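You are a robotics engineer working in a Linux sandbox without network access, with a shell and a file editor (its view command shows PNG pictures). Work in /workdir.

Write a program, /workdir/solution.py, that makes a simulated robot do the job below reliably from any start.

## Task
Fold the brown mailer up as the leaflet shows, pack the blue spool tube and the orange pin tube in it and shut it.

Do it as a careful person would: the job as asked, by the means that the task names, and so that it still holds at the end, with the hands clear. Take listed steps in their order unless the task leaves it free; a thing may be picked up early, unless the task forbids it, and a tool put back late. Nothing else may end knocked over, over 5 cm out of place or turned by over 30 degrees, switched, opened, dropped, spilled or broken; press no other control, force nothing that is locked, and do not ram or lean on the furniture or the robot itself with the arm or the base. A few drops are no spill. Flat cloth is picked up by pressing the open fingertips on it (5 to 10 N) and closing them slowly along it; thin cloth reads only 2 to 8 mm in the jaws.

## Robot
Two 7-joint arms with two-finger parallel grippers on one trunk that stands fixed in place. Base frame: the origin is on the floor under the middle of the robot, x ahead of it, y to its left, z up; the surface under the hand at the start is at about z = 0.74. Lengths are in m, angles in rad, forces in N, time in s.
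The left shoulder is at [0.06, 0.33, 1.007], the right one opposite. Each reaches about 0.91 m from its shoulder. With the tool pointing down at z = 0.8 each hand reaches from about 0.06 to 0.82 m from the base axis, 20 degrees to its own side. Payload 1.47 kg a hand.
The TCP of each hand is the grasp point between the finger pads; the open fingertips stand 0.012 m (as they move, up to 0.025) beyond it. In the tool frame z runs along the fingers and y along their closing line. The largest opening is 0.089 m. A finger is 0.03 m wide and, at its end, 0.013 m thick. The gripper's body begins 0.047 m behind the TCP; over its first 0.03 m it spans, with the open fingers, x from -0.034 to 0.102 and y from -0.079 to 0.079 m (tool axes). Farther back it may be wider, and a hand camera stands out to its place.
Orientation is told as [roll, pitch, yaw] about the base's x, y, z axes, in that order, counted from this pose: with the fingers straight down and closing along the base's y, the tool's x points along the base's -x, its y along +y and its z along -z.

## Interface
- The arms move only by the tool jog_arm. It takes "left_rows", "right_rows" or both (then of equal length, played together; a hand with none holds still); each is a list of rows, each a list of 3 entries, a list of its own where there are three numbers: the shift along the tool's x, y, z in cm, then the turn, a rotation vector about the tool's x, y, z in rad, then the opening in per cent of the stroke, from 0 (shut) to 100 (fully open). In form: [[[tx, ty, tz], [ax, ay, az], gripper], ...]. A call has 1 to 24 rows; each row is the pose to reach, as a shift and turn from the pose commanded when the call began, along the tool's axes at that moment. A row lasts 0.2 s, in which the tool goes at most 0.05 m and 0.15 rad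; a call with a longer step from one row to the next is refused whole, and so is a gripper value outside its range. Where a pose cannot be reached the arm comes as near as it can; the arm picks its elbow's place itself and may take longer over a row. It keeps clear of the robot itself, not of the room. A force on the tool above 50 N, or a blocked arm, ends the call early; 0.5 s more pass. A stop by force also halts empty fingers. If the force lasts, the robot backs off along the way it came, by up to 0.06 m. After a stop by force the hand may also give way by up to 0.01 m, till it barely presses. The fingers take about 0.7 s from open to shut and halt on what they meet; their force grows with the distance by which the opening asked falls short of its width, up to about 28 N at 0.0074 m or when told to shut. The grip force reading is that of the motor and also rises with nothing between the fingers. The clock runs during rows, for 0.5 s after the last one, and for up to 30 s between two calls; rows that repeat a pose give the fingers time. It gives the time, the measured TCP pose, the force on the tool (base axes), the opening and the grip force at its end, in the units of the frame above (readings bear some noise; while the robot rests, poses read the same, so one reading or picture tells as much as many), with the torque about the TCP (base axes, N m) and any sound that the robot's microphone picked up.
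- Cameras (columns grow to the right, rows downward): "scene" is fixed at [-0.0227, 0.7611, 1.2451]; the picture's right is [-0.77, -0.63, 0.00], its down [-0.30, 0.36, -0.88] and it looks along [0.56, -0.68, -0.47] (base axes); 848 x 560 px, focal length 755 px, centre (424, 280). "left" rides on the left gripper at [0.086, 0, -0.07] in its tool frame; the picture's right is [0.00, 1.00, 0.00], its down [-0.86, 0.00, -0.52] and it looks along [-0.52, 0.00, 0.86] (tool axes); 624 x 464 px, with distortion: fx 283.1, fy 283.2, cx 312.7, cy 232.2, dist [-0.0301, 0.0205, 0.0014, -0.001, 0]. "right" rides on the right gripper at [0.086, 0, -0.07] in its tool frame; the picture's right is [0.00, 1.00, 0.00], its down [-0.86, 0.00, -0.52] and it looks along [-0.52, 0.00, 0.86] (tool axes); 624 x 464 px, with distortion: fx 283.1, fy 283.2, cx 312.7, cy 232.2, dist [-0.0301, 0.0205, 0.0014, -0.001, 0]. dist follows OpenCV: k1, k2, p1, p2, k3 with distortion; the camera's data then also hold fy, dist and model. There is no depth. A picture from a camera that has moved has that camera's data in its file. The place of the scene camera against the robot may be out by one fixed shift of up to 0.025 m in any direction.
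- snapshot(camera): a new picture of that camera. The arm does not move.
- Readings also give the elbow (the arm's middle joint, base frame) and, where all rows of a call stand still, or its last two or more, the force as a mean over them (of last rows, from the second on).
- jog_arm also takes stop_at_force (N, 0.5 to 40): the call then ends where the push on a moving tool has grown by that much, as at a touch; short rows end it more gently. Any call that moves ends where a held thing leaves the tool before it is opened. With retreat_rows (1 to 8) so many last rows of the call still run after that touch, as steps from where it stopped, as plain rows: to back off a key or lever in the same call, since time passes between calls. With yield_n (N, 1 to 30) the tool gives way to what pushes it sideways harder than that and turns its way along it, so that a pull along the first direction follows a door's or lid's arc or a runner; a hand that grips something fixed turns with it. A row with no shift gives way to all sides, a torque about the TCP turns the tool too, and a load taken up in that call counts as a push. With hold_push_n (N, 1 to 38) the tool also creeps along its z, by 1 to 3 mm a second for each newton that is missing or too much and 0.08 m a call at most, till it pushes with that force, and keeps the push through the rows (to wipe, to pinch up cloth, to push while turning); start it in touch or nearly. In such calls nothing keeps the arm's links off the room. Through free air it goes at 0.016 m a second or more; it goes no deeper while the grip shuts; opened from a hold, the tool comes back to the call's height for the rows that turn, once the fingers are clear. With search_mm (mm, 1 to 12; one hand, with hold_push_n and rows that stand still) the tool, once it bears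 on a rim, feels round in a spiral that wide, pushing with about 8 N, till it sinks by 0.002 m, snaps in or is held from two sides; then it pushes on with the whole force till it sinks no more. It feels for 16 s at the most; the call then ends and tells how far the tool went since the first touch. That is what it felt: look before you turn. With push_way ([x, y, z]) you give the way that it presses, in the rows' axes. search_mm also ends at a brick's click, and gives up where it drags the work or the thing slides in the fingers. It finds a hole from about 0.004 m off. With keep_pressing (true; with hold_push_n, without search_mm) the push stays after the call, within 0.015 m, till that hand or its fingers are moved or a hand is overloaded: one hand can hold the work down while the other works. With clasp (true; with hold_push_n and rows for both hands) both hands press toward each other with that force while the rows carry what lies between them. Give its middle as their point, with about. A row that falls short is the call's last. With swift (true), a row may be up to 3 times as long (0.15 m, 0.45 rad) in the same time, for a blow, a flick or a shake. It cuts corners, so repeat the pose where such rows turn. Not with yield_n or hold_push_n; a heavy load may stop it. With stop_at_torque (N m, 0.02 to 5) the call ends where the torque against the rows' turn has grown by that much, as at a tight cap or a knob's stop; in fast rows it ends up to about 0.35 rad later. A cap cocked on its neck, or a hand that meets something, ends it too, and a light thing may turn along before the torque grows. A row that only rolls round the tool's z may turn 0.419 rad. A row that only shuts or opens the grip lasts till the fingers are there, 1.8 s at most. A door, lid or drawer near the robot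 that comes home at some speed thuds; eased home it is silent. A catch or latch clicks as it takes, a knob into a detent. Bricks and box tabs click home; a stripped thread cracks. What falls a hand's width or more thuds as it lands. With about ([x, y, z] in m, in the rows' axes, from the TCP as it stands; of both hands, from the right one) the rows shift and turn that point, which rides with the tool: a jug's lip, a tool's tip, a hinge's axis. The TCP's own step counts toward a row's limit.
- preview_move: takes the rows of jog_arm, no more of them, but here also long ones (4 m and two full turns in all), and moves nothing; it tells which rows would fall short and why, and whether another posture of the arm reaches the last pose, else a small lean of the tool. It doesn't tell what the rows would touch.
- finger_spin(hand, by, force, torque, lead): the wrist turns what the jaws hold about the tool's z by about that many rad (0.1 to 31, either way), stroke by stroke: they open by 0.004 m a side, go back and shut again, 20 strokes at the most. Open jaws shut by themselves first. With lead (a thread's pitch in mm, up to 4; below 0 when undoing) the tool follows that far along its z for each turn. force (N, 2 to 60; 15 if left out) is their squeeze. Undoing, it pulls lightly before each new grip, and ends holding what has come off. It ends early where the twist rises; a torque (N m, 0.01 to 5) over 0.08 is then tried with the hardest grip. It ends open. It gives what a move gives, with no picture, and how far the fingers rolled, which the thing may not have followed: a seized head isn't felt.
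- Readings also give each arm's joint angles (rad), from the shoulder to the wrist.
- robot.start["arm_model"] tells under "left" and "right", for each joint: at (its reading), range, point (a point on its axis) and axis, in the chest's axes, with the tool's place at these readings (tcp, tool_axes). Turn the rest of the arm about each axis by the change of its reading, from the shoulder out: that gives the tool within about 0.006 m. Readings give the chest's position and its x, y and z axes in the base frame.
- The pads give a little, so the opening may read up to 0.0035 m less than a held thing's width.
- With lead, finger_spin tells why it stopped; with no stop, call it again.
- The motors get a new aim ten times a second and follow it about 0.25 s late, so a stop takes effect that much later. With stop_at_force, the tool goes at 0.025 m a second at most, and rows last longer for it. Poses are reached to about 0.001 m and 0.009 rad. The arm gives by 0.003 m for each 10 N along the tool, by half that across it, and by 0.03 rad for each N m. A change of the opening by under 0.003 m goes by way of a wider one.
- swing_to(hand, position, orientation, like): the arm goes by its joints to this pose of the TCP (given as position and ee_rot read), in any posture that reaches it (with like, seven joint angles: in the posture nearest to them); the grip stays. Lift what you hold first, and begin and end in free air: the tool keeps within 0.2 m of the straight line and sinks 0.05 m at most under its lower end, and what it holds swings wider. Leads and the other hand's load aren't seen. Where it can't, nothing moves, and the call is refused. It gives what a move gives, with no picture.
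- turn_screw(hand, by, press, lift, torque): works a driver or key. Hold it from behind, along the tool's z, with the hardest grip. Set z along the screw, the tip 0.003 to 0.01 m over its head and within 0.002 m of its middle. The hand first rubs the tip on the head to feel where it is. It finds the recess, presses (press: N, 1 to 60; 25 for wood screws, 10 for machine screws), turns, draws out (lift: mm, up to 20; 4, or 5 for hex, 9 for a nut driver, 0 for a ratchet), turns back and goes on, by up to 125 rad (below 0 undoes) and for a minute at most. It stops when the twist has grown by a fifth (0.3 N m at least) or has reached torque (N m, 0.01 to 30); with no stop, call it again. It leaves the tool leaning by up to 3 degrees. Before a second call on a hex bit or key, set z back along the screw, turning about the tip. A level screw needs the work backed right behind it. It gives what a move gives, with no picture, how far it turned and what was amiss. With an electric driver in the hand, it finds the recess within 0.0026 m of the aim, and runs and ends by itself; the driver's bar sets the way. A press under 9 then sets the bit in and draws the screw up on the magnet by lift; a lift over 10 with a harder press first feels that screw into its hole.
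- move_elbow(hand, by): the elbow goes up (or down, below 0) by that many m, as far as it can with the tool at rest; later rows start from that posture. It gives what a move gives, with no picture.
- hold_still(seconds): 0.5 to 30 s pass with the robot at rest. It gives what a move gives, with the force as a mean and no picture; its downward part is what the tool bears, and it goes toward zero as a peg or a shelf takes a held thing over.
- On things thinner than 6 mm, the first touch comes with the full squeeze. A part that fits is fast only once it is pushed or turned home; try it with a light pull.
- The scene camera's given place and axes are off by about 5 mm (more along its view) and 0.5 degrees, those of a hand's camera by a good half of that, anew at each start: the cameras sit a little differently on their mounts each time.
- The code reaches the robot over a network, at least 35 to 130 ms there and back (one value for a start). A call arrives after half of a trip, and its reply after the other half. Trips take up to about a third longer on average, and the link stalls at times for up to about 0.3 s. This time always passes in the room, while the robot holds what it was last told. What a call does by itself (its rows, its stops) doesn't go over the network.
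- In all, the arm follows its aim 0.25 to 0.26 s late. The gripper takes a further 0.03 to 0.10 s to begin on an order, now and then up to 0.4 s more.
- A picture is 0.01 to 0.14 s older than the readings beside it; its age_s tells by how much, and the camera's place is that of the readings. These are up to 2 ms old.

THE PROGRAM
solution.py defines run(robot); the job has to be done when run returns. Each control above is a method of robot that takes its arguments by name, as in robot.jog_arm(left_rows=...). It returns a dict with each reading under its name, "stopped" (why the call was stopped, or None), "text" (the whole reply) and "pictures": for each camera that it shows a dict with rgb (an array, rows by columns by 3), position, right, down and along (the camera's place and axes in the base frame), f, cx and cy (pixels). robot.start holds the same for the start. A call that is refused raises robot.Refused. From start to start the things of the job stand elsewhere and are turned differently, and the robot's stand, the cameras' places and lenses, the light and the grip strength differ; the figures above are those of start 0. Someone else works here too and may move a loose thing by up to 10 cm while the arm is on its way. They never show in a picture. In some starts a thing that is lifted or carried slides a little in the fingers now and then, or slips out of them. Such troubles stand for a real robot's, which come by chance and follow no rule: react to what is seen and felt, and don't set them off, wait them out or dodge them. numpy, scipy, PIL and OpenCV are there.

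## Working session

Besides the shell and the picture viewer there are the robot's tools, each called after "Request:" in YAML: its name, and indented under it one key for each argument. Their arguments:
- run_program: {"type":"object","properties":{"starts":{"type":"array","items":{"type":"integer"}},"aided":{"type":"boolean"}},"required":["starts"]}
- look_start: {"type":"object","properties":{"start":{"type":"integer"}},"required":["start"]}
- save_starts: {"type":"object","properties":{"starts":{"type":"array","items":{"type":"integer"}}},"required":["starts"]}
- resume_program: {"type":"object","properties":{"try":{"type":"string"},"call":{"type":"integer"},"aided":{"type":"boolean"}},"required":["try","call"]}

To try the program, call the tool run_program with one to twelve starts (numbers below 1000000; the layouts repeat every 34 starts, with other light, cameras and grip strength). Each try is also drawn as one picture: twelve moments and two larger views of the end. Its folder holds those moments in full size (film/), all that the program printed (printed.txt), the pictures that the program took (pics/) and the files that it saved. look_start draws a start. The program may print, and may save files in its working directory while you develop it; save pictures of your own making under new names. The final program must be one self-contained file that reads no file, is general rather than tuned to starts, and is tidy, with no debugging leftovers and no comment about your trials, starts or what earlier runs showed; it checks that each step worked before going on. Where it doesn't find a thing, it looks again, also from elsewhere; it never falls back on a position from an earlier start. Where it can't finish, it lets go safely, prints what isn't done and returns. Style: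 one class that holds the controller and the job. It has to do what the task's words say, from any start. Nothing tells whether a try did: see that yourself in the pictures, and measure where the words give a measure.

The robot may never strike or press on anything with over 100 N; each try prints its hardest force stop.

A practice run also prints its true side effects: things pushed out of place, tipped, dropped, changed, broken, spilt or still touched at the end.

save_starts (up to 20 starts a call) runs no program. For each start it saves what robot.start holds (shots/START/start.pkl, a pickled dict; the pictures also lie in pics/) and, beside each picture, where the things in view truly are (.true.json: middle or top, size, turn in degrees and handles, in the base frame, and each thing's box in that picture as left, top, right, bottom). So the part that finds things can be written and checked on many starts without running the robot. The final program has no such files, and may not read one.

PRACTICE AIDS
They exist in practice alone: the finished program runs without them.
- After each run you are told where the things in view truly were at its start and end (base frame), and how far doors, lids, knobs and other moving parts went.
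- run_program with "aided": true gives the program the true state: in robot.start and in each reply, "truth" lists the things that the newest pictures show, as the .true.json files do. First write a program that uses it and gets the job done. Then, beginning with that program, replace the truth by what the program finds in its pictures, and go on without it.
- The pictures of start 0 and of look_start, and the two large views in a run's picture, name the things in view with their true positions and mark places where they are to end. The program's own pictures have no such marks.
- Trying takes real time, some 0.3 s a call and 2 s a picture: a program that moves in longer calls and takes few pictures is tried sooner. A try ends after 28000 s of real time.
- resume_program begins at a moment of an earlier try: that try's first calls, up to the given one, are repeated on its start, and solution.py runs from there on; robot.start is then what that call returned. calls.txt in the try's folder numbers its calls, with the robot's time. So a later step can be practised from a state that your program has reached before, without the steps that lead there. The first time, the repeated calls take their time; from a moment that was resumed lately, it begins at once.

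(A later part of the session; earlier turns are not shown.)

Request:
run_program:
  starts: [247,251,253,254,255,256,257,258,259,261,264,267]
  aided: true

```text
start 247: the program ran to its end; ended at 768 s after 379 calls; force stops 0; side effects: none; picture: runs/081_start247/film.png
truly, at the start (base frame, m): brown mailer middle [0.602, -0.084, 0.741], turned -53.0 degrees; blue spool tube middle [0.602, 0.279, 0.753], turned 77.0 degrees; brown mailer inside top [0.605, -0.082, 0.743], turned -53.0 degrees; orange pin tube middle [0.768, -0.426, 0.753], turned 138.0 degrees; brown mailer left inner wall middle [0.491, 0.061, 0.741], turned to -0.0 degrees (shut 90.0, open 0.0); brown mailer left wall top middle [0.511, 0.036, 0.741], turned to -0.0 degrees (shut 90.0, open 0.0); brown mailer left front ear middle [0.473, -0.047, 0.741], turned to -0.0 degrees (shut 90.0, open 0.0); brown mailer left outer wall middle [0.53, 0.01, 0.741], turned to -0.0 degrees (shut 90.0, open 0.0); brown mailer left back ear middle [0.6, 0.049, 0.741], turned to 0.0 degrees (shut 90.0, open 0.0); brown mailer front wall middle [0.537, -0.133, 0.741], turned to 0.0 degrees (shut 90.0, open 0.0); brown mailer left lid wing middle [0.67, 0.091, 0.741], turned to 0.0 degrees (shut 90.0, open 0.0)
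truly, at the end (base frame, m): brown mailer middle [0.544, 0.023, 0.741], turned -87.0 degrees; brown mailer right wall top middle [0.548, -0.062, 0.8], turned to 91.1 degrees (shut 90.0, open 0.0); brown mailer left wall top middle [0.54, 0.108, 0.8], turned to 93.2 degrees (shut 90.0, open 0.0); brown mailer right lid wing middle [0.548, -0.053, 0.777], turned to 91.8 degrees (shut 90.0, open 0.0); brown mailer left lid wing middle [0.541, 0.099, 0.777], turned to 92.9 degrees (shut 90.0, open 0.0); brown mailer right outer wall middle [0.548, -0.065, 0.771], turned to 89.5 degrees (shut 90.0, open 0.0); brown mailer left outer wall middle [0.54, 0.111, 0.771], turned to 89.5 degrees (shut 90.0, open 0.0); brown mailer right inner wall middle [0.547, -0.058, 0.772], turned to 88.2 degrees (shut 90.0, open 0.0); brown mailer left inner wall middle [0.54, 0.104, 0.771], turned to 86.1 degrees (shut 90.0, open 0.0); brown mailer lid middle [0.544, 0.023, 0.798], turned to 91.3 degrees (shut 90.0, open 0.0); brown mailer front wall middle [0.492, 0.021, 0.771], turned to 89.1 degrees (shut 90.0, open 0.0); brown mailer back wall middle [0.595, 0.025, 0.771], turned to 91.3 degrees (shut 90.0, open 0.0)
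truly, parts that move: brown mailer left inner wall turns from 90 (shut) to 0 (open) degrees: -0 at the start, -0 to 104 on the way, 86.1 at the end; brown mailer left wall top turns from 90 (shut) to 0 (open) degrees: -0 at the start, -0 to 97.2 on the way, 93.2 at the end; brown mailer left front ear turns from 90 (shut) to 0 (open) degrees: -0 at the start, -5.3 to 161.3 on the way, 89.4 at the end; brown mailer left outer wall turns from 90 (shut) to 0 (open) degrees: -0 at the start, -0.1 to 90.4 on the way, 89.5 at the end; brown mailer left back ear turns from 90 (shut) to 0 (open) degrees: 0 at the start, -34.3 to 147.1 on the way, 89.4 at the end; brown mailer front wall turns from 90 (shut) to 0 (open) degrees: 0 at the start, 0 to 137.3 on the way, 89.1 at the end; brown mailer left lid wing turns from 90 (shut) to 0 (open) degrees: 0 at the start, 0 to 158.2 on the way, 92.9 at the end; brown mailer back wall turns from 90 (shut) to 0 (open) degrees: -0 at the start, -0 to 149.9 on the way, 91.3 at the end
The mailer is folded, packed and shut.

start 251: the program ran to its end; ended at 762 s after 404 calls; force stops 0; side effects: none; picture: runs/081_start251/film.png
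truly, at the start (base frame, m): brown mailer middle [0.589, 0.041, 0.741], turned -144.0 degrees; blue spool tube middle [0.534, 0.408, 0.753], turned -89.0 degrees; brown mailer inside top [0.592, 0.037, 0.743], turned -144.0 degrees; orange pin tube middle [0.501, -0.247, 0.753], turned 63.0 degrees; brown mailer right inner wall middle [0.442, -0.067, 0.741], turned to 0.0 degrees (shut 90.0, open 0.0); brown mailer right wall top middle [0.467, -0.048, 0.741], turned to -0.0 degrees (shut 90.0, open 0.0); brown mailer right back ear middle [0.549, -0.087, 0.741], turned to 0.0 degrees (shut 90.0, open 0.0); brown mailer right outer wall middle [0.494, -0.029, 0.741], turned to -0.0 degrees (shut 90.0, open 0.0); brown mailer right lid wing middle [0.604, -0.147, 0.741], turned to 0.0 degrees (shut 90.0, open 0.0); brown mailer right front ear middle [0.456, 0.042, 0.741], turned to -0.0 degrees (shut 90.0, open 0.0); brown mailer left front ear middle [0.629, 0.168, 0.741], turned to -0.0 degrees (shut 90.0, open 0.0); brown mailer front wall middle [0.542, 0.106, 0.741], turned to 0.0 degrees (shut 90.0, open 0.0); brown mailer back wall middle [0.637, -0.025, 0.741], turned to -0.0 degrees (shut 90.0, open 0.0); brown mailer lid middle [0.684, -0.089, 0.741], turned to -0.0 degrees (shut 90.0, open 0.0); brown mailer left outer wall middle [0.685, 0.11, 0.741], turned to -0.0 degrees (shut 90.0, open 0.0); brown mailer tuck flap middle [0.728, -0.15, 0.741], turned to -0.0 degrees (shut 90.0, open 0.0)
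truly, at the end (base frame, m): brown mailer middle [0.497, 0.022, 0.741], turned -89.0 degrees; brown mailer right wall top middle [0.498, -0.063, 0.8], turned to 89.6 degrees (shut 90.0, open 0.0); brown mailer left wall top middle [0.496, 0.108, 0.8], turned to 93.0 degrees (shut 90.0, open 0.0); brown mailer right lid wing middle [0.499, -0.054, 0.777], turned to 91.2 degrees (shut 90.0, open 0.0); brown mailer right outer wall middle [0.498, -0.066, 0.771], turned to 89.5 degrees (shut 90.0, open 0.0); brown mailer left lid wing middle [0.497, 0.099, 0.777], turned to 92.1 degrees (shut 90.0, open 0.0); brown mailer left outer wall middle [0.496, 0.111, 0.771], turned to 89.5 degrees (shut 90.0, open 0.0); brown mailer right inner wall middle [0.498, -0.059, 0.772], turned to 89.7 degrees (shut 90.0, open 0.0); brown mailer left inner wall middle [0.496, 0.104, 0.771], turned to 86.3 degrees (shut 90.0, open 0.0); brown mailer lid middle [0.497, 0.022, 0.798], turned to 91.4 degrees (shut 90.0, open 0.0); brown mailer back wall middle [0.548, 0.023, 0.771], turned to 91.3 degrees (shut 90.0, open 0.0); brown mailer front wall middle [0.445, 0.022, 0.771], turned to 89.0 degrees (shut 90.0, open 0.0)
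truly, parts that move: brown mailer right inner wall turns from 90 (shut) to 0 (open) degrees: 0 at the start, 0 to 108.7 on the way, 89.7 at the end; brown mailer right wall top turns from 90 (shut) to 0 (open) degrees: -0 at the start, -0.3 to 99.2 on the way, 89.6 at the end; brown mailer right back ear turns from 90 (shut) to 0 (open) degrees: 0 at the start, -30 to 159.3 on the way, 89.4 at the end; brown mailer right outer wall turns from 90 (shut) to 0 (open) degrees: -0 at the start, -0.1 to 90.4 on the way, 89.5 at the end; brown mailer right lid wing turns from 90 (shut) to 0 (open) degrees: 0 at the start, -0.1 to 155.8 on the way, 91.2 at the end; brown mailer right front ear turns from 90 (shut) to 0 (open) degrees: -0 at the start, -3.1 to 161.7 on the way, 89.4 at the end; brown mailer left front ear turns from 90 (shut) to 0 (open) degrees: -0 at the start, -3.1 to 157.3 on the way, 89.4 at the end; brown mailer front wall turns from 90 (shut) to 0 (open) degrees: 0 at the start, 0 to 136.1 on the way, 89 at the end
The mailer is folded, packed and shut.

start 253: the program ran to its end; ended at 609 s after 297 calls; force stops 1, the hardest at 55 N; side effects: none; picture: runs/081_start253/film.png
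truly, at the start (base frame, m): brown mailer middle [0.458, 0.203, 0.741], turned -125.0 degrees; blue spool tube middle [0.544, 0.433, 0.753], turned -149.0 degrees; brown mailer inside top [0.461, 0.2, 0.743], turned -125.0 degrees; orange pin tube middle [0.483, -0.143, 0.753], turned -25.0 degrees; brown mailer left front ear middle [0.454, 0.336, 0.741], turned to -0.0 degrees (shut 90.0, open 0.0); brown mailer left wall top middle [0.544, 0.327, 0.741], turned to -0.0 degrees (shut 90.0, open 0.0); brown mailer left outer wall middle [0.525, 0.3, 0.741], turned to -0.0 degrees (shut 90.0, open 0.0); brown mailer left inner wall middle [0.562, 0.353, 0.741], turned to -0.0 degrees (shut 90.0, open 0.0); brown mailer right inner wall middle [0.354, 0.053, 0.741], turned to -0.0 degrees (shut 90.0, open 0.0); brown mailer front wall middle [0.391, 0.249, 0.741], turned to 0.0 degrees (shut 90.0, open 0.0); brown mailer right wall top middle [0.372, 0.079, 0.741], turned to -0.0 degrees (shut 90.0, open 0.0); brown mailer right back ear middle [0.462, 0.069, 0.741], turned to 0.0 degrees (shut 90.0, open 0.0); brown mailer right outer wall middle [0.39, 0.106, 0.741], turned to -0.0 degrees (shut 90.0, open 0.0); brown mailer right lid wing middle [0.534, 0.03, 0.741], turned to 0.0 degrees (shut 90.0, open 0.0); brown mailer left back ear middle [0.584, 0.246, 0.741], turned to 0.0 degrees (shut 90.0, open 0.0); brown mailer right front ear middle [0.331, 0.16, 0.741], turned to -0.0 degrees (shut 90.0, open 0.0)
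truly, at the end (base frame, m): brown mailer middle [0.444, 0.039, 0.741], turned -89.0 degrees; blue spool tube middle [0.545, 0.458, 0.753], turned -180.0 degrees; brown mailer inside top [0.448, 0.039, 0.743], turned -89.0 degrees; orange pin tube middle [0.656, -0.14, 0.753], turned 0.0 degrees; brown mailer right inner wall middle [0.447, -0.09, 0.815], turned to 15.3 degrees (shut 90.0, open 0.0); brown mailer right lid wing middle [0.501, -0.059, 0.851], turned to -1.2 degrees (shut 90.0, open 0.0); brown mailer tuck flap middle [0.5, 0.04, 0.926], turned to -0.0 degrees (shut 90.0, open 0.0); brown mailer left wall top middle [0.443, 0.124, 0.801], turned to 90.4 degrees (shut 90.0, open 0.0); brown mailer left lid wing middle [0.496, 0.138, 0.851], turned to 1.1 degrees (shut 90.0, open 0.0); brown mailer lid middle [0.499, 0.04, 0.85], turned to 1.0 degrees (shut 90.0, open 0.0); brown mailer left inner wall middle [0.443, 0.12, 0.772], turned to 88.9 degrees (shut 90.0, open 0.0); brown mailer right wall top middle [0.447, -0.095, 0.783], turned to 45.2 degrees (shut 90.0, open 0.0); brown mailer left outer wall middle [0.443, 0.127, 0.771], turned to 89.5 degrees (shut 90.0, open 0.0); brown mailer front wall middle [0.392, 0.038, 0.771], turned to 89.5 degrees (shut 90.0, open 0.0); brown mailer left back ear middle [0.473, 0.125, 0.77], turned to 89.4 degrees (shut 90.0, open 0.0); brown mailer right outer wall middle [0.446, -0.072, 0.761], turned to 40.3 degrees (shut 90.0, open 0.0)
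truly, parts that move: brown mailer left front ear turns from 90 (shut) to 0 (open) degrees: -0 at the start, -4.1 to 155.5 on the way, 89.4 at the end; brown mailer left wall top turns from 90 (shut) to 0 (open) degrees: -0 at the start, -0.2 to 99.2 on the way, 90.4 at the end; brown mailer left outer wall turns from 90 (shut) to 0 (open) degrees: -0 at the start, -0.1 to 90.4 on the way, 89.5 at the end; brown mailer left inner wall turns from 90 (shut) to 0 (open) degrees: -0 at the start, -0 to 108.5 on the way, 88.9 at the end; brown mailer right inner wall turns from 90 (shut) to 0 (open) degrees: -0 at the start, -0 to 98.8 on the way, 15.3 at the end; brown mailer front wall turns from 90 (shut) to 0 (open) degrees: 0 at the start, 0 to 136.7 on the way, 89.5 at the end; brown mailer right wall top turns from 90 (shut) to 0 (open) degrees: -0 at the start, -0.3 to 99.1 on the way, 45.2 at the end; brown mailer right back ear turns from 90 (shut) to 0 (open) degrees: 0 at the start, -33 to 160.4 on the way, 94.5 at the end
Stopped: the right wall does not lock. Not done: lock the right wall, pack the blue spool tube, pack the orange pin tube, fold the right wing, fold the left wing and the flap, shut the lid.

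start 254: the program ran to its end; ended at 836 s after 456 calls; force stops 0; side effects: none; picture: runs/081_start254/film.png
truly, at the start (base frame, m): brown mailer middle [0.547, 0.0, 0.741], turned -35.0 degrees; blue spool tube middle [0.531, 0.357, 0.753], turned 9.0 degrees; brown mailer inside top [0.549, 0.004, 0.743], turned -35.0 degrees; orange pin tube middle [0.361, -0.089, 0.753], turned -127.0 degrees; brown mailer front wall middle [0.501, -0.066, 0.741], turned to 0.0 degrees (shut 90.0, open 0.0); brown mailer left front ear middle [0.414, -0.004, 0.741], turned to -0.0 degrees (shut 90.0, open 0.0); brown mailer right front ear middle [0.59, -0.126, 0.741], turned to -0.0 degrees (shut 90.0, open 0.0); brown mailer left outer wall middle [0.45, 0.067, 0.741], turned to -0.0 degrees (shut 90.0, open 0.0); brown mailer left wall top middle [0.423, 0.086, 0.741], turned to -0.0 degrees (shut 90.0, open 0.0); brown mailer right outer wall middle [0.644, -0.067, 0.741], turned to -0.0 degrees (shut 90.0, open 0.0); brown mailer left inner wall middle [0.397, 0.104, 0.741], turned to -0.0 degrees (shut 90.0, open 0.0); brown mailer right wall top middle [0.671, -0.085, 0.741], turned to -0.0 degrees (shut 90.0, open 0.0); brown mailer back wall middle [0.593, 0.067, 0.741], turned to -0.0 degrees (shut 90.0, open 0.0); brown mailer left back ear middle [0.504, 0.127, 0.741], turned to 0.0 degrees (shut 90.0, open 0.0); brown mailer right inner wall middle [0.698, -0.103, 0.741], turned to -0.0 degrees (shut 90.0, open 0.0); brown mailer right back ear middle [0.681, 0.005, 0.741], turned to 0.0 degrees (shut 90.0, open 0.0)
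truly, at the end (base frame, m): brown mailer middle [0.491, 0.023, 0.741], turned -90.0 degrees; brown mailer right wall top middle [0.492, -0.062, 0.8], turned to 91.5 degrees (shut 90.0, open 0.0); brown mailer left wall top middle [0.491, 0.108, 0.8], turned to 92.1 degrees (shut 90.0, open 0.0); brown mailer right lid wing middle [0.493, -0.053, 0.777], turned to 91.8 degrees (shut 90.0, open 0.0); brown mailer right outer wall middle [0.492, -0.065, 0.771], turned to 89.5 degrees (shut 90.0, open 0.0); brown mailer left outer wall middle [0.491, 0.112, 0.771], turned to 89.5 degrees (shut 90.0, open 0.0); brown mailer right inner wall middle [0.492, -0.058, 0.772], turned to 87.8 degrees (shut 90.0, open 0.0); brown mailer left inner wall middle [0.491, 0.105, 0.771], turned to 87.1 degrees (shut 90.0, open 0.0); brown mailer lid middle [0.492, 0.023, 0.798], turned to 91.4 degrees (shut 90.0, open 0.0); brown mailer back wall middle [0.542, 0.024, 0.771], turned to 91.3 degrees (shut 90.0, open 0.0); brown mailer front wall middle [0.439, 0.023, 0.771], turned to 89.1 degrees (shut 90.0, open 0.0); leaflet middle [0.877, 0.118, 0.873], turned -91.0 degrees
truly, parts that move: brown mailer front wall turns from 90 (shut) to 0 (open) degrees: 0 at the start, 0 to 137.1 on the way, 89.1 at the end; brown mailer left front ear turns from 90 (shut) to 0 (open) degrees: -0 at the start, -4.8 to 159.6 on the way, 89.4 at the end; brown mailer right front ear turns from 90 (shut) to 0 (open) degrees: -0 at the start, -4.8 to 157.6 on the way, 89.6 at the end; brown mailer left outer wall turns from 90 (shut) to 0 (open) degrees: -0 at the start, -0.1 to 90.4 on the way, 89.5 at the end; brown mailer left wall top turns from 90 (shut) to 0 (open) degrees: -0 at the start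, -0 to 98.5 on the way, 92.1 at the end; brown mailer right outer wall turns from 90 (shut) to 0 (open) degrees: -0 at the start, -0.1 to 90.4 on the way, 89.5 at the end; brown mailer left inner wall turns from 90 (shut) to 0 (open) degrees: -0 at the start, -0 to 108.7 on the way, 87.1 at the end; brown mailer right wall top turns from 90 (shut) to 0 (open) degrees: -0 at the start, -0.3 to 98.7 on the way, 91.5 at the end
The mailer is folded, packed and shut.

start 255: the program ran to its end; ended at 754 s after 394 calls; force stops 0; side effects: none; picture: runs/081_start255/film.png
truly, at the start (base frame, m): brown mailer middle [0.519, 0.142, 0.741], turned -104.0 degrees; blue spool tube middle [0.427, 0.308, 0.753], turned 46.0 degrees; brown mailer inside top [0.523, 0.141, 0.743], turned -104.0 degrees; orange pin tube middle [0.622, -0.138, 0.753], turned 121.0 degrees; brown mailer left front ear middle [0.469, 0.266, 0.741], turned to -0.0 degrees (shut 90.0, open 0.0); brown mailer left outer wall middle [0.548, 0.256, 0.741], turned to -0.0 degrees (shut 90.0, open 0.0); brown mailer left wall top middle [0.557, 0.288, 0.741], turned to -0.0 degrees (shut 90.0, open 0.0); brown mailer left inner wall middle [0.564, 0.319, 0.741], turned to -0.0 degrees (shut 90.0, open 0.0); brown mailer front wall middle [0.441, 0.162, 0.741], turned to 0.0 degrees (shut 90.0, open 0.0); brown mailer right inner wall middle [0.474, -0.035, 0.741], turned to -0.0 degrees (shut 90.0, open 0.0); brown mailer right wall top middle [0.482, -0.004, 0.741], turned to -0.0 degrees (shut 90.0, open 0.0); brown mailer left back ear middle [0.623, 0.226, 0.741], turned to 0.0 degrees (shut 90.0, open 0.0); brown mailer right outer wall middle [0.49, 0.027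, 0.741], turned to -0.0 degrees (shut 90.0, open 0.0); brown mailer right front ear middle [0.415, 0.057, 0.741], turned to -0.0 degrees (shut 90.0, open 0.0); brown mailer right back ear middle [0.57, 0.018, 0.741], turned to 0.0 degrees (shut 90.0, open 0.0); brown mailer back wall middle [0.598, 0.122, 0.741], turned to -0.0 degrees (shut 90.0, open 0.0)
truly, at the end (base frame, m): brown mailer middle [0.489, 0.02, 0.741], turned -90.0 degrees; brown mailer right wall top middle [0.49, -0.065, 0.8], turned to 93.2 degrees (shut 90.0, open 0.0); brown mailer left wall top middle [0.489, 0.105, 0.8], turned to 90.8 degrees (shut 90.0, open 0.0); brown mailer right lid wing middle [0.491, -0.057, 0.777], turned to 90.7 degrees (shut 90.0, open 0.0); brown mailer right outer wall middle [0.49, -0.068, 0.771], turned to 89.5 degrees (shut 90.0, open 0.0); brown mailer left outer wall middle [0.489, 0.109, 0.771], turned to 89.5 degrees (shut 90.0, open 0.0); brown mailer right inner wall middle [0.49, -0.061, 0.771], turned to 86.1 degrees (shut 90.0, open 0.0); brown mailer left inner wall middle [0.489, 0.102, 0.772], turned to 88.5 degrees (shut 90.0, open 0.0); brown mailer lid middle [0.49, 0.02, 0.798], turned to 91.4 degrees (shut 90.0, open 0.0); brown mailer back wall middle [0.54, 0.021, 0.771], turned to 91.3 degrees (shut 90.0, open 0.0); brown mailer front wall middle [0.437, 0.02, 0.771], turned to 89.0 degrees (shut 90.0, open 0.0)
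truly, parts that move: brown mailer left front ear turns from 90 (shut) to 0 (open) degrees: -0 at the start, -3.6 to 159.1 on the way, 89.4 at the end; brown mailer left outer wall turns from 90 (shut) to 0 (open) degrees: -0 at the start, -0 to 90.4 on the way, 89.5 at the end; brown mailer left wall top turns from 90 (shut) to 0 (open) degrees: -0 at the start, -0 to 98.4 on the way, 90.8 at the end; brown mailer left inner wall turns from 90 (shut) to 0 (open) degrees: -0 at the start, -0 to 109.6 on the way, 88.5 at the end; brown mailer front wall turns from 90 (shut) to 0 (open) degrees: 0 at the start, 0 to 136.4 on the way, 89 at the end; brown mailer right inner wall turns from 90 (shut) to 0 (open) degrees: -0 at the start, -0 to 108.3 on the way, 86.1 at the end; brown mailer right wall top turns from 90 (shut) to 0 (open) degrees: -0 at the start, -0.4 to 99 on the way, 93.2 at the end; brown mailer left back ear turns from 90 (shut) to 0 (open) degrees: 0 at the start, -36.1 to 147.3 on the way, 89.4 at the end
The mailer is folded, packed and shut.

start 256: the program ran to its end; ended at 768 s after 405 calls; force stops 0; side effects: none; picture: runs/081_start256/film.png
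truly, at the start (base frame, m): brown mailer middle [0.524, -0.006, 0.741], turned -11.0 degrees; blue spool tube middle [0.476, 0.33, 0.753], turned -106.0 degrees; brown mailer inside top [0.525, -0.002, 0.743], turned -11.0 degrees; orange pin tube middle [0.413, -0.321, 0.753], turned -159.0 degrees; brown mailer left front ear middle [0.404, -0.064, 0.741], turned to -0.0 degrees (shut 90.0, open 0.0); brown mailer front wall middle [0.509, -0.085, 0.741], turned to 0.0 degrees (shut 90.0, open 0.0); brown mailer left outer wall middle [0.408, 0.016, 0.741], turned to -0.0 degrees (shut 90.0, open 0.0); brown mailer right front ear middle [0.615, -0.104, 0.741], turned to -0.0 degrees (shut 90.0, open 0.0); brown mailer left wall top middle [0.376, 0.022, 0.741], turned to -0.0 degrees (shut 90.0, open 0.0); brown mailer left lid wing middle [0.457, 0.17, 0.741], turned to 0.0 degrees (shut 90.0, open 0.0); brown mailer left inner wall middle [0.344, 0.028, 0.741], turned to -0.0 degrees (shut 90.0, open 0.0); brown mailer left back ear middle [0.433, 0.092, 0.741], turned to 0.0 degrees (shut 90.0, open 0.0); brown mailer lid middle [0.554, 0.152, 0.741], turned to -0.0 degrees (shut 90.0, open 0.0); brown mailer tuck flap middle [0.568, 0.226, 0.741], turned to -0.0 degrees (shut 90.0, open 0.0); brown mailer right outer wall middle [0.64, -0.028, 0.741], turned to -0.0 degrees (shut 90.0, open 0.0); brown mailer back wall middle [0.539, 0.074, 0.741], turned to -0.0 degrees (shut 90.0, open 0.0)
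truly, at the end (base frame, m): brown mailer middle [0.495, 0.019, 0.741], turned -88.0 degrees; brown mailer left wall top middle [0.491, 0.104, 0.8], turned to 92.7 degrees (shut 90.0, open 0.0); brown mailer right wall top middle [0.498, -0.066, 0.8], turned to 93.0 degrees (shut 90.0, open 0.0); brown mailer right lid wing middle [0.499, -0.057, 0.777], turned to 92.7 degrees (shut 90.0, open 0.0); brown mailer left outer wall middle [0.491, 0.108, 0.771], turned to 89.5 degrees (shut 90.0, open 0.0); brown mailer right outer wall middle [0.498, -0.069, 0.771], turned to 89.5 degrees (shut 90.0, open 0.0); brown mailer left inner wall middle [0.491, 0.101, 0.771], turned to 86.6 degrees (shut 90.0, open 0.0); brown mailer right inner wall middle [0.498, -0.062, 0.771], turned to 86.3 degrees (shut 90.0, open 0.0); brown mailer lid middle [0.495, 0.019, 0.798], turned to 91.4 degrees (shut 90.0, open 0.0); brown mailer back wall middle [0.545, 0.021, 0.771], turned to 91.3 degrees (shut 90.0, open 0.0); brown mailer front wall middle [0.443, 0.017, 0.771], turned to 89.1 degrees (shut 90.0, open 0.0)
truly, parts that move: brown mailer left front ear turns from 90 (shut) to 0 (open) degrees: -0 at the start, -6.2 to 159.1 on the way, 89.4 at the end; brown mailer front wall turns from 90 (shut) to 0 (open) degrees: 0 at the start, -0.2 to 137.8 on the way, 89.1 at the end; brown mailer left outer wall turns from 90 (shut) to 0 (open) degrees: -0 at the start, -0 to 90.4 on the way, 89.5 at the end; brown mailer right front ear turns from 90 (shut) to 0 (open) degrees: -0 at the start, -6.2 to 157.5 on the way, 89.4 at the end; brown mailer left wall top turns from 90 (shut) to 0 (open) degrees: -0 at the start, -0 to 98.1 on the way, 92.7 at the end; brown mailer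 left lid wing turns from 90 (shut) to 0 (open) degrees: 0 at the start, 0 to 158.5 on the way, 92.6 at the end; brown mailer left inner wall turns from 90 (shut) to 0 (open) degrees: -0 at the start, -0 to 109.5 on the way, 86.6 at the end; brown mailer left back ear turns from 90 (shut) to 0 (open) degrees: 0 at the start, -34.9 to 150.8 on the way, 89.4 at the end
The mailer is folded, packed and shut.

start 257: the program ran to its end; ended at 755 s after 399 calls; force stops 0; side effects: none; picture: runs/081_start257/film.png
truly, at the start (base frame, m): brown mailer middle [0.553, 0.042, 0.741], turned -106.0 degrees; blue spool tube middle [0.466, 0.258, 0.753], turned 15.0 degrees; brown mailer inside top [0.557, 0.04, 0.743], turned -106.0 degrees; orange pin tube middle [0.441, -0.249, 0.753], turned -149.0 degrees; brown mailer left front ear middle [0.505, 0.166, 0.741], turned to -0.0 degrees (shut 90.0, open 0.0); brown mailer left wall top middle [0.593, 0.187, 0.741], turned to -0.0 degrees (shut 90.0, open 0.0); brown mailer left inner wall middle [0.602, 0.218, 0.741], turned to -0.0 degrees (shut 90.0, open 0.0); brown mailer left outer wall middle [0.584, 0.155, 0.741], turned to -0.0 degrees (shut 90.0, open 0.0); brown mailer front wall middle [0.475, 0.063, 0.741], turned to 0.0 degrees (shut 90.0, open 0.0); brown mailer left back ear middle [0.658, 0.124, 0.741], turned to 0.0 degrees (shut 90.0, open 0.0); brown mailer right inner wall middle [0.503, -0.135, 0.741], turned to -0.0 degrees (shut 90.0, open 0.0); brown mailer right wall top middle [0.512, -0.104, 0.741], turned to -0.0 degrees (shut 90.0, open 0.0); brown mailer right front ear middle [0.447, -0.041, 0.741], turned to -0.0 degrees (shut 90.0, open 0.0); brown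 mailer right outer wall middle [0.521, -0.072, 0.741], turned to -0.0 degrees (shut 90.0, open 0.0); brown mailer back wall middle [0.631, 0.02, 0.741], turned to -0.0 degrees (shut 90.0, open 0.0); brown mailer left lid wing middle [0.734, 0.093, 0.741], turned to 0.0 degrees (shut 90.0, open 0.0)
truly, at the end (base frame, m): brown mailer middle [0.492, 0.024, 0.741], turned -88.0 degrees; brown mailer right wall top middle [0.494, -0.061, 0.8], turned to 92.3 degrees (shut 90.0, open 0.0); brown mailer left wall top middle [0.49, 0.109, 0.8], turned to 92.6 degrees (shut 90.0, open 0.0); brown mailer right lid wing middle [0.495, -0.053, 0.777], turned to 90.6 degrees (shut 90.0, open 0.0); brown mailer right outer wall middle [0.495, -0.065, 0.771], turned to 89.5 degrees (shut 90.0, open 0.0); brown mailer left outer wall middle [0.49, 0.112, 0.771], turned to 89.5 degrees (shut 90.0, open 0.0); brown mailer right inner wall middle [0.494, -0.057, 0.771], turned to 87.0 degrees (shut 90.0, open 0.0); brown mailer left inner wall middle [0.49, 0.105, 0.771], turned to 86.7 degrees (shut 90.0, open 0.0); brown mailer lid middle [0.492, 0.024, 0.798], turned to 91.4 degrees (shut 90.0, open 0.0); brown mailer front wall middle [0.44, 0.023, 0.771], turned to 89.0 degrees (shut 90.0, open 0.0); brown mailer back wall middle [0.543, 0.025, 0.771], turned to 91.3 degrees (shut 90.0, open 0.0)
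truly, parts that move: brown mailer left front ear turns from 90 (shut) to 0 (open) degrees: -0 at the start, -3.5 to 156.2 on the way, 89.4 at the end; brown mailer left wall top turns from 90 (shut) to 0 (open) degrees: -0 at the start, -0 to 98.8 on the way, 92.6 at the end; brown mailer left inner wall turns from 90 (shut) to 0 (open) degrees: -0 at the start, -0 to 109.3 on the way, 86.7 at the end; brown mailer left outer wall turns from 90 (shut) to 0 (open) degrees: -0 at the start, -0.1 to 90.4 on the way, 89.5 at the end; brown mailer front wall turns from 90 (shut) to 0 (open) degrees: 0 at the start, 0 to 136.3 on the way, 89 at the end; brown mailer left back ear turns from 90 (shut) to 0 (open) degrees: 0 at the start, -34 to 148.1 on the way, 89.5 at the end; brown mailer right inner wall turns from 90 (shut) to 0 (open) degrees: -0 at the start, -0 to 109.1 on the way, 87 at the end; brown mailer right wall top turns from 90 (shut) to 0 (open) degrees: -0 at the start, -0.4 to 99.1 on the way, 92.3 at the end
The mailer is folded, packed and shut.

start 258: the program ran to its end; ended at 784 s after 393 calls; force stops 0; side effects: none; picture: runs/081_start258/film.png
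truly, at the start (base frame, m): brown mailer middle [0.602, -0.105, 0.741], turned -59.0 degrees; blue spool tube middle [0.622, 0.266, 0.753], turned -70.0 degrees; brown mailer inside top [0.606, -0.103, 0.743], turned -59.0 degrees; orange pin tube middle [0.817, -0.208, 0.753], turned -99.0 degrees; brown mailer left inner wall middle [0.509, 0.052, 0.741], turned to -0.0 degrees (shut 90.0, open 0.0); brown mailer left wall top middle [0.525, 0.025, 0.741], turned to -0.0 degrees (shut 90.0, open 0.0); brown mailer left outer wall middle [0.542, -0.003, 0.741], turned to -0.0 degrees (shut 90.0, open 0.0); brown mailer left front ear middle [0.479, -0.053, 0.741], turned to -0.0 degrees (shut 90.0, open 0.0); brown mailer left back ear middle [0.616, 0.028, 0.741], turned to 0.0 degrees (shut 90.0, open 0.0); brown mailer front wall middle [0.533, -0.146, 0.741], turned to 0.0 degrees (shut 90.0, open 0.0); brown mailer left lid wing middle [0.69, 0.062, 0.741], turned to 0.0 degrees (shut 90.0, open 0.0); brown mailer right front ear middle [0.589, -0.238, 0.741], turned to -0.0 degrees (shut 90.0, open 0.0); brown mailer back wall middle [0.672, -0.063, 0.741], turned to -0.0 degrees (shut 90.0, open 0.0); brown mailer right outer wall middle [0.662, -0.206, 0.741], turned to -0.0 degrees (shut 90.0, open 0.0); brown mailer right wall top middle [0.679, -0.234, 0.741], turned to -0.0 degrees (shut 90.0, open 0.0); brown mailer lid middle [0.74, -0.023, 0.741], turned to -0.0 degrees (shut 90.0, open 0.0)
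truly, at the end (base frame, m): brown mailer middle [0.549, 0.022, 0.741], turned -89.0 degrees; brown mailer right wall top middle [0.55, -0.063, 0.8], turned to 92.8 degrees (shut 90.0, open 0.0); brown mailer left wall top middle [0.548, 0.107, 0.8], turned to 93.0 degrees (shut 90.0, open 0.0); brown mailer right lid wing middle [0.551, -0.055, 0.777], turned to 90.9 degrees (shut 90.0, open 0.0); brown mailer right outer wall middle [0.55, -0.067, 0.771], turned to 89.6 degrees (shut 90.0, open 0.0); brown mailer left lid wing middle [0.549, 0.098, 0.777], turned to 92.2 degrees (shut 90.0, open 0.0); brown mailer left outer wall middle [0.548, 0.11, 0.771], turned to 89.5 degrees (shut 90.0, open 0.0); brown mailer right inner wall middle [0.55, -0.06, 0.771], turned to 86.5 degrees (shut 90.0, open 0.0); brown mailer left inner wall middle [0.548, 0.103, 0.771], turned to 86.2 degrees (shut 90.0, open 0.0); brown mailer lid middle [0.549, 0.022, 0.798], turned to 91.4 degrees (shut 90.0, open 0.0); brown mailer back wall middle [0.6, 0.022, 0.771], turned to 91.3 degrees (shut 90.0, open 0.0); brown mailer front wall middle [0.497, 0.021, 0.771], turned to 89.1 degrees (shut 90.0, open 0.0)
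truly, parts that move: brown mailer left inner wall turns from 90 (shut) to 0 (open) degrees: -0 at the start, -0 to 109.8 on the way, 86.2 at the end; brown mailer left wall top turns from 90 (shut) to 0 (open) degrees: -0 at the start, -0 to 98.8 on the way, 93 at the end; brown mailer left outer wall turns from 90 (shut) to 0 (open) degrees: -0 at the start, -0 to 90.4 on the way, 89.5 at the end; brown mailer left front ear turns from 90 (shut) to 0 (open) degrees: -0 at the start, -5.8 to 157.8 on the way, 89.4 at the end; brown mailer left back ear turns from 90 (shut) to 0 (open) degrees: 0 at the start, -35.8 to 149.6 on the way, 89.4 at the end; brown mailer front wall turns from 90 (shut) to 0 (open) degrees: 0 at the start, 0 to 137.6 on the way, 89.1 at the end; brown mailer left lid wing turns from 90 (shut) to 0 (open) degrees: 0 at the start, 0 to 157.6 on the way, 92.2 at the end; brown mailer right front ear turns from 90 (shut) to 0 (open) degrees: -0 at the start, -5.8 to 160.6 on the way, 89.7 at the end
The mailer is folded, packed and shut.

start 259: the program ran to its end; ended at 767 s after 403 calls; force stops 0; side effects: none; picture: runs/081_start259/film.png
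truly, at the start (base frame, m): brown mailer middle [0.603, 0.148, 0.741], turned -121.0 degrees; blue spool tube middle [0.545, 0.383, 0.753], turned -23.0 degrees; brown mailer inside top [0.606, 0.146, 0.743], turned -121.0 degrees; orange pin tube middle [0.663, -0.263, 0.753], turned -72.0 degrees; brown mailer left front ear middle [0.59, 0.282, 0.741], turned to -0.0 degrees (shut 90.0, open 0.0); brown mailer front wall middle [0.533, 0.19, 0.741], turned to 0.0 degrees (shut 90.0, open 0.0); brown mailer left outer wall middle [0.663, 0.25, 0.741], turned to -0.0 degrees (shut 90.0, open 0.0); brown mailer left wall top middle [0.68, 0.278, 0.741], turned to -0.0 degrees (shut 90.0, open 0.0); brown mailer left inner wall middle [0.697, 0.305, 0.741], turned to -0.0 degrees (shut 90.0, open 0.0); brown mailer right inner wall middle [0.508, -0.008, 0.741], turned to -0.0 degrees (shut 90.0, open 0.0); brown mailer right front ear middle [0.479, 0.098, 0.741], turned to -0.0 degrees (shut 90.0, open 0.0); brown mailer right wall top middle [0.525, 0.019, 0.741], turned to -0.0 degrees (shut 90.0, open 0.0); brown mailer left back ear middle [0.726, 0.199, 0.741], turned to 0.0 degrees (shut 90.0, open 0.0); brown mailer right outer wall middle [0.542, 0.047, 0.741], turned to -0.0 degrees (shut 90.0, open 0.0); brown mailer back wall middle [0.672, 0.107, 0.741], turned to -0.0 degrees (shut 90.0, open 0.0); brown mailer right back ear middle [0.615, 0.015, 0.741], turned to 0.0 degrees (shut 90.0, open 0.0)
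truly, at the end (base frame, m): brown mailer middle [0.553, 0.025, 0.741], turned -88.0 degrees; brown mailer left wall top middle [0.549, 0.11, 0.8], turned to 91.8 degrees (shut 90.0, open 0.0); brown mailer right wall top middle [0.556, -0.06, 0.8], turned to 90.1 degrees (shut 90.0, open 0.0); brown mailer left outer wall middle [0.549, 0.113, 0.771], turned to 89.5 degrees (shut 90.0, open 0.0); brown mailer right lid wing middle [0.556, -0.051, 0.777], turned to 92.3 degrees (shut 90.0, open 0.0); brown mailer right outer wall middle [0.556, -0.064, 0.771], turned to 89.5 degrees (shut 90.0, open 0.0); brown mailer left inner wall middle [0.549, 0.106, 0.772], turned to 87.5 degrees (shut 90.0, open 0.0); brown mailer right inner wall middle [0.556, -0.057, 0.772], turned to 89.2 degrees (shut 90.0, open 0.0); brown mailer lid middle [0.553, 0.025, 0.798], turned to 91.4 degrees (shut 90.0, open 0.0); brown mailer back wall middle [0.603, 0.027, 0.771], turned to 91.3 degrees (shut 90.0, open 0.0); brown mailer front wall middle [0.501, 0.023, 0.771], turned to 88.9 degrees (shut 90.0, open 0.0)
truly, parts that move: brown mailer left front ear turns from 90 (shut) to 0 (open) degrees: -0 at the start, -4.9 to 158.2 on the way, 89.4 at the end; brown mailer front wall turns from 90 (shut) to 0 (open) degrees: 0 at the start, 0 to 137.1 on the way, 88.9 at the end; brown mailer left outer wall turns from 90 (shut) to 0 (open) degrees: -0 at the start, -0 to 90.4 on the way, 89.5 at the end; brown mailer left wall top turns from 90 (shut) to 0 (open) degrees: -0 at the start, -0 to 99 on the way, 91.8 at the end; brown mailer left inner wall turns from 90 (shut) to 0 (open) degrees: -0 at the start, -0 to 109.4 on the way, 87.5 at the end; brown mailer right inner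 wall turns from 90 (shut) to 0 (open) degrees: -0 at the start, -0 to 108.8 on the way, 89.2 at the end; brown mailer right front ear turns from 90 (shut) to 0 (open) degrees: -0 at the start, -4.9 to 159.2 on the way, 89.4 at the end; brown mailer right wall top turns from 90 (shut) to 0 (open) degrees: -0 at the start, -0.4 to 99.4 on the way, 90.1 at the end
The mailer is folded, packed and shut.

start 261: the program ran to its end; ended at 833 s after 417 calls; force stops 0; side effects: none; picture: runs/081_start261/film.png
truly, at the start (base frame, m): brown mailer middle [0.577, 0.02, 0.741], turned -33.0 degrees; blue spool tube middle [0.769, 0.309, 0.753], turned -18.0 degrees; brown mailer inside top [0.579, 0.023, 0.743], turned -33.0 degrees; orange pin tube middle [0.539, -0.253, 0.753], turned 92.0 degrees; brown mailer front wall middle [0.532, -0.048, 0.741], turned to 0.0 degrees (shut 90.0, open 0.0); brown mailer left front ear middle [0.443, 0.012, 0.741], turned to -0.0 degrees (shut 90.0, open 0.0); brown mailer right front ear middle [0.623, -0.106, 0.741], turned to -0.0 degrees (shut 90.0, open 0.0); brown mailer left outer wall middle [0.478, 0.084, 0.741], turned to -0.0 degrees (shut 90.0, open 0.0); brown mailer left wall top middle [0.45, 0.102, 0.741], turned to -0.0 degrees (shut 90.0, open 0.0); brown mailer right outer wall middle [0.675, -0.045, 0.741], turned to -0.0 degrees (shut 90.0, open 0.0); brown mailer left inner wall middle [0.424, 0.12, 0.741], turned to -0.0 degrees (shut 90.0, open 0.0); brown mailer right wall top middle [0.703, -0.063, 0.741], turned to -0.0 degrees (shut 90.0, open 0.0); brown mailer back wall middle [0.621, 0.088, 0.741], turned to -0.0 degrees (shut 90.0, open 0.0); brown mailer right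 inner wall middle [0.73, -0.08, 0.741], turned to -0.0 degrees (shut 90.0, open 0.0); brown mailer left back ear middle [0.53, 0.145, 0.741], turned to 0.0 degrees (shut 90.0, open 0.0); brown mailer right back ear middle [0.71, 0.028, 0.741], turned to 0.0 degrees (shut 90.0, open 0.0)
truly, at the end (base frame, m): brown mailer middle [0.544, 0.023, 0.741], turned -89.0 degrees; brown mailer right wall top middle [0.545, -0.062, 0.8], turned to 91.9 degrees (shut 90.0, open 0.0); brown mailer left wall top middle [0.543, 0.109, 0.8], turned to 91.5 degrees (shut 90.0, open 0.0); brown mailer right lid wing middle [0.546, -0.053, 0.777], turned to 90.7 degrees (shut 90.0, open 0.0); brown mailer right outer wall middle [0.545, -0.065, 0.771], turned to 89.5 degrees (shut 90.0, open 0.0); brown mailer left outer wall middle [0.543, 0.112, 0.771], turned to 89.5 degrees (shut 90.0, open 0.0); brown mailer right inner wall middle [0.545, -0.058, 0.772], turned to 87.4 degrees (shut 90.0, open 0.0); brown mailer left inner wall middle [0.543, 0.105, 0.772], turned to 87.8 degrees (shut 90.0, open 0.0); brown mailer lid middle [0.544, 0.023, 0.798], turned to 91.4 degrees (shut 90.0, open 0.0); brown mailer front wall middle [0.492, 0.023, 0.771], turned to 89.1 degrees (shut 90.0, open 0.0); brown mailer back wall middle [0.595, 0.024, 0.771], turned to 91.3 degrees (shut 90.0, open 0.0)
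truly, parts that move: brown mailer front wall turns from 90 (shut) to 0 (open) degrees: 0 at the start, 0 to 136.4 on the way, 89.1 at the end; brown mailer left front ear turns from 90 (shut) to 0 (open) degrees: -0 at the start, -3.6 to 163.8 on the way, 89.4 at the end; brown mailer right front ear turns from 90 (shut) to 0 (open) degrees: -0 at the start, -3.6 to 161.6 on the way, 89.6 at the end; brown mailer left outer wall turns from 90 (shut) to 0 (open) degrees: -0 at the start, -0.1 to 90.5 on the way, 89.5 at the end; brown mailer left wall top turns from 90 (shut) to 0 (open) degrees: -0 at the start, -0 to 98.3 on the way, 91.5 at the end; brown mailer right outer wall turns from 90 (shut) to 0 (open) degrees: -0 at the start, -0 to 90.5 on the way, 89.5 at the end; brown mailer left inner wall turns from 90 (shut) to 0 (open) degrees: -0 at the start, -0 to 109.1 on the way, 87.8 at the end; brown mailer right wall top turns from 90 (shut) to 0 (open) degrees: -0 at the start, -0.4 to 98.8 on the way, 91.9 at the end
The mailer is folded, packed and shut.

start 264: the program ran to its end; ended at 725 s after 366 calls; force stops 0; side effects: none; picture: runs/081_start264/film.png
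truly, at the start (base frame, m): brown mailer middle [0.616, 0.004, 0.741], turned -95.0 degrees; blue spool tube middle [0.562, 0.285, 0.753], turned 141.0 degrees; brown mailer inside top [0.62, 0.004, 0.743], turned -95.0 degrees; orange pin tube middle [0.714, -0.231, 0.753], turned 136.0 degrees; brown mailer left front ear middle [0.545, 0.118, 0.741], turned to -0.0 degrees (shut 90.0, open 0.0); brown mailer front wall middle [0.535, 0.011, 0.741], turned to 0.0 degrees (shut 90.0, open 0.0); brown mailer left wall top middle [0.628, 0.155, 0.741], turned to -0.0 degrees (shut 90.0, open 0.0); brown mailer left outer wall middle [0.625, 0.122, 0.741], turned to -0.0 degrees (shut 90.0, open 0.0); brown mailer left inner wall middle [0.631, 0.187, 0.741], turned to -0.0 degrees (shut 90.0, open 0.0); brown mailer right front ear middle [0.528, -0.096, 0.741], turned to -0.0 degrees (shut 90.0, open 0.0); brown mailer right inner wall middle [0.601, -0.178, 0.741], turned to -0.0 degrees (shut 90.0, open 0.0); brown mailer right wall top middle [0.604, -0.146, 0.741], turned to -0.0 degrees (shut 90.0, open 0.0); brown mailer right outer wall middle [0.606, -0.113, 0.741], turned to -0.0 degrees (shut 90.0, open 0.0); brown mailer left back ear middle [0.704, 0.105, 0.741], turned to 0.0 degrees (shut 90.0, open 0.0); brown mailer back wall middle [0.697, -0.002, 0.741], turned to -0.0 degrees (shut 90.0, open 0.0); brown mailer right back ear middle [0.686, -0.109, 0.741], turned to 0.0 degrees (shut 90.0, open 0.0)
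truly, at the end (base frame, m): brown mailer middle [0.544, 0.023, 0.741], turned -89.0 degrees; brown mailer right wall top middle [0.545, -0.062, 0.8], turned to 90.4 degrees (shut 90.0, open 0.0); brown mailer left wall top middle [0.542, 0.108, 0.8], turned to 90.7 degrees (shut 90.0, open 0.0); brown mailer right lid wing middle [0.546, -0.054, 0.777], turned to 90.7 degrees (shut 90.0, open 0.0); brown mailer right outer wall middle [0.545, -0.066, 0.771], turned to 89.5 degrees (shut 90.0, open 0.0); brown mailer left outer wall middle [0.542, 0.111, 0.771], turned to 89.5 degrees (shut 90.0, open 0.0); brown mailer right inner wall middle [0.545, -0.059, 0.772], turned to 88.9 degrees (shut 90.0, open 0.0); brown mailer left inner wall middle [0.542, 0.104, 0.772], turned to 88.6 degrees (shut 90.0, open 0.0); brown mailer lid middle [0.544, 0.023, 0.798], turned to 91.4 degrees (shut 90.0, open 0.0); brown mailer front wall middle [0.492, 0.022, 0.771], turned to 89.1 degrees (shut 90.0, open 0.0); brown mailer back wall middle [0.594, 0.024, 0.771], turned to 91.3 degrees (shut 90.0, open 0.0)
truly, parts that move: brown mailer left front ear turns from 90 (shut) to 0 (open) degrees: -0 at the start, -3.3 to 158.9 on the way, 89.4 at the end; brown mailer front wall turns from 90 (shut) to 0 (open) degrees: 0 at the start, 0 to 136.2 on the way, 89.1 at the end; brown mailer left wall top turns from 90 (shut) to 0 (open) degrees: -0 at the start, -0 to 97.9 on the way, 90.7 at the end; brown mailer left outer wall turns from 90 (shut) to 0 (open) degrees: -0 at the start, -0.3 to 90.4 on the way, 89.5 at the end; brown mailer left inner wall turns from 90 (shut) to 0 (open) degrees: -0 at the start, -0 to 110.4 on the way, 88.6 at the end; brown mailer right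 front ear turns from 90 (shut) to 0 (open) degrees: -0 at the start, -3.3 to 161.3 on the way, 89.7 at the end; brown mailer right inner wall turns from 90 (shut) to 0 (open) degrees: -0 at the start, -0 to 109.4 on the way, 88.9 at the end; brown mailer right wall top turns from 90 (shut) to 0 (open) degrees: -0 at the start, -0.3 to 98.9 on the way, 90.4 at the end
The mailer is folded, packed and shut.

start 267: the program ran to its end; ended at 766 s after 407 calls; force stops 0; side effects: none; picture: runs/081_start267/film.png
truly, at the start (base frame, m): brown mailer middle [0.626, 0.237, 0.742], turned -102.0 degrees; blue spool tube middle [0.531, 0.399, 0.753], turned -97.0 degrees; brown mailer inside top [0.63, 0.236, 0.743], turned -102.0 degrees; orange pin tube middle [0.65, -0.179, 0.753], turned -54.0 degrees; brown mailer front wall middle [0.547, 0.253, 0.742], turned to -0.0 degrees (shut 90.0, open 0.0); brown mailer left front ear middle [0.569, 0.358, 0.742], turned to 0.5 degrees (shut 90.0, open 0.0); brown mailer right inner wall middle [0.589, 0.058, 0.742], turned to 0.1 degrees (shut 90.0, open 0.0); brown mailer right wall top middle [0.595, 0.089, 0.742], turned to 0.1 degrees (shut 90.0, open 0.0); brown mailer right front ear middle [0.526, 0.147, 0.742], turned to 0.1 degrees (shut 90.0, open 0.0); brown mailer right outer wall middle [0.602, 0.121, 0.742], turned to -0.1 degrees (shut 90.0, open 0.0); brown mailer left outer wall middle [0.65, 0.352, 0.742], turned to 0.1 degrees (shut 90.0, open 0.0); brown mailer left wall top middle [0.656, 0.384, 0.742], turned to 0.2 degrees (shut 90.0, open 0.0); brown mailer left inner wall middle [0.663, 0.416, 0.742], turned to 0.2 degrees (shut 90.0, open 0.0); brown mailer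 right back ear middle [0.682, 0.115, 0.742], turned to 0.1 degrees (shut 90.0, open 0.0); brown mailer back wall middle [0.705, 0.22, 0.742], turned to -0.0 degrees (shut 90.0, open 0.0); brown mailer left back ear middle [0.725, 0.326, 0.742], turned to 0.1 degrees (shut 90.0, open 0.0)
truly, at the end (base frame, m): brown mailer middle [0.547, 0.021, 0.741], turned -89.0 degrees; brown mailer right wall top middle [0.548, -0.065, 0.8], turned to 89.9 degrees (shut 90.0, open 0.0); brown mailer left wall top middle [0.545, 0.106, 0.8], turned to 93.1 degrees (shut 90.0, open 0.0); brown mailer right lid wing middle [0.549, -0.056, 0.777], turned to 90.2 degrees (shut 90.0, open 0.0); brown mailer right outer wall middle [0.548, -0.068, 0.771], turned to 89.5 degrees (shut 90.0, open 0.0); brown mailer left outer wall middle [0.545, 0.109, 0.771], turned to 89.5 degrees (shut 90.0, open 0.0); brown mailer right inner wall middle [0.548, -0.061, 0.772], turned to 89.5 degrees (shut 90.0, open 0.0); brown mailer left inner wall middle [0.545, 0.102, 0.771], turned to 86.2 degrees (shut 90.0, open 0.0); brown mailer lid middle [0.547, 0.021, 0.798], turned to 91.3 degrees (shut 90.0, open 0.0); brown mailer back wall middle [0.597, 0.021, 0.771], turned to 91.3 degrees (shut 90.0, open 0.0); brown mailer front wall middle [0.495, 0.02, 0.771], turned to 89.0 degrees (shut 90.0, open 0.0)
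truly, parts that move: brown mailer front wall turns from 90 (shut) to 0 (open) degrees: -0 at the start, -0 to 136.7 on the way, 89 at the end; brown mailer left front ear turns from 90 (shut) to 0 (open) degrees: 0.5 at the start, -4.1 to 158.8 on the way, 89.4 at the end; brown mailer right inner wall turns from 90 (shut) to 0 (open) degrees: 0.1 at the start, 0.1 to 109.3 on the way, 89.5 at the end; brown mailer right wall top turns from 90 (shut) to 0 (open) degrees: 0.1 at the start, -0.3 to 99.2 on the way, 89.9 at the end; brown mailer right front ear turns from 90 (shut) to 0 (open) degrees: 0.1 at the start, -4.1 to 161.1 on the way, 89.7 at the end; brown mailer right outer wall turns from 90 (shut) to 0 (open) degrees: -0.1 at the start, -0.1 to 90.5 on the way, 89.5 at the end; brown mailer left outer wall turns from 90 (shut) to 0 (open) degrees: 0.1 at the start, -0.1 to 90.4 on the way, 89.5 at the end; brown mailer left wall top turns from 90 (shut) to 0 (open) degrees: 0.2 at the start, -0.2 to 99.4 on the way, 93.1 at the end
The mailer is folded, packed and shut.
```

```bash
cd /workdir; sed -n '/^== 4/,$p' runs/081_start253/log.txt | cut -c1-200; echo; for s in 247 251 254 255 256 257 258 259 261 264 267; do echo "$s: $(grep -c tilt runs/081_start$s/log.txt) tilt; $(grep SETBACK runs/081_start$s/log.txt | cut -c1-70 | tr '\n' ';') clicks $(grep -c click runs/081_start$s/log.txt) rolls $(grep -c '> roll_side' runs/081_start$s/log.txt)"; done
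```

```text
== 4 lock the right wall t=390 real=632
> hold_front r 390
  track 402 (-36.9 443.6 -0.1) err(-0.9 0.6 -0.1) sh0.97 lo=83/90 lt=93 rbe=-16
> crease_back_ear r 402
  track 425 (-37.1 444.3 -0.1) err(-1.1 0.3 -0.1) sh0.97 lo=83/90 lt=94/91 rbe=58/64
> press_back_ear r 425
  track 445 (-37.5 444.5 -0.2) err(-1.5 0.5 -0.2) sh0.96 lo=83/90 lt=94/91 rbe=93
> square_back r 445
  track 455 (-37.1 444.3 -0.2) err(-1.1 0.3 -0.2) sh0.98 lo=83/90 lt=94/91 rbe=93
> fold_front_ear r 455
  track 475 (-37.2 444.3 -0.1) err(-1.2 1.3 -0.1) sh0.98 lo=83/90 lt=94/91 rbe=93
> lift_side r 475
  track 493 (-36.2 443.5 -0.1) err(-1.2 0.5 -0.1) sh0.89 lo=83/90 lt=94/91 rfe=87 ro=48?
> roll_side r 493
   516 roll_side:1577 lF(-0 1 5) g3.5 rF(5 -11 33) g15.4 
  track 525 (-36.7 442.8 -0.2) err(-1.7 0.8 -0.2) sh0.73 lo=83/90 lt=94/91 rfe=87? ro=51 rt=56 ri=48/56
> roll_side r 525
   538 roll_side:1573 lF(0 0 0) g3.0 rF(0 1 3) g51.9 stopped in row 7 (right hand): the force on the tool passed its limit at 55 N (the readings are from after the stop); the commanded pose is now the
  SETBACK stopped in row 7 (right hand): the force on the tool passed its limit at 55 N (the readings are from after the stop); the commanded pose is now the me
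  track 543 (-39.6 445.9 0.9) err(-1.6 0.9 -0.1) sh0.65 bw=87 lo=83/90 lt=94/90 rfe=87? ro=50 rt=45/58 ri=39/26
> roll_side r 543
   574 roll_side:1577 lF(0 0 0) g3.0 rF(0 0 3) g32.3 stopped in row 5 (right hand): the held thing left the tool; the commanded pose is now the measured one stopped in row 5 (right hand): the held thi
   577 roll_side:1577 lF(-3 2 -1) g3.0 rF(5 -10 35) g32.3 
   592 roll_side:1581 lF(-1 -0 0) g3.0 rF(-0 -0 -0) g30.4 stopped in row 7 (right hand): the held thing left the tool; the commanded pose is now the measured one stopped in row 7 (right hand): the hel
  track 597 (-40.1 445.1 1.1) err(-1.1 1.1 0.1) sh0.85 lo=84/90 lt=94/90 rfe=87 ro=43/40 rt=29? ri=27/15
PRINT Stopped: the right wall does not lock. Not done: lock the right wall, pack the blue spool tube, pack the orange pin tube, fold the right wing, fold the left wing and the flap, shut the lid.
== end t=609 real=1040

247: 0 tilt;  clicks 2 rolls 2
251: 0 tilt;  clicks 2 rolls 2
254: 0 tilt;   SETBACK the tube slipped out; clicks 2 rolls 2
255: 0 tilt;   SETBACK the grip missed; clicks 2 rolls 2
256: 0 tilt;   SETBACK the grip missed; clicks 2 rolls 2
257: 0 tilt;  clicks 2 rolls 2
258: 0 tilt;  clicks 2 rolls 2
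259: 0 tilt;   SETBACK stopped (right hand): the held thing left the tool; the comm; clicks 2 rolls 2
261: 0 tilt;  clicks 2 rolls 2
264: 0 tilt;  clicks 2 rolls 2
267: 0 tilt;  clicks 2 rolls 2
```

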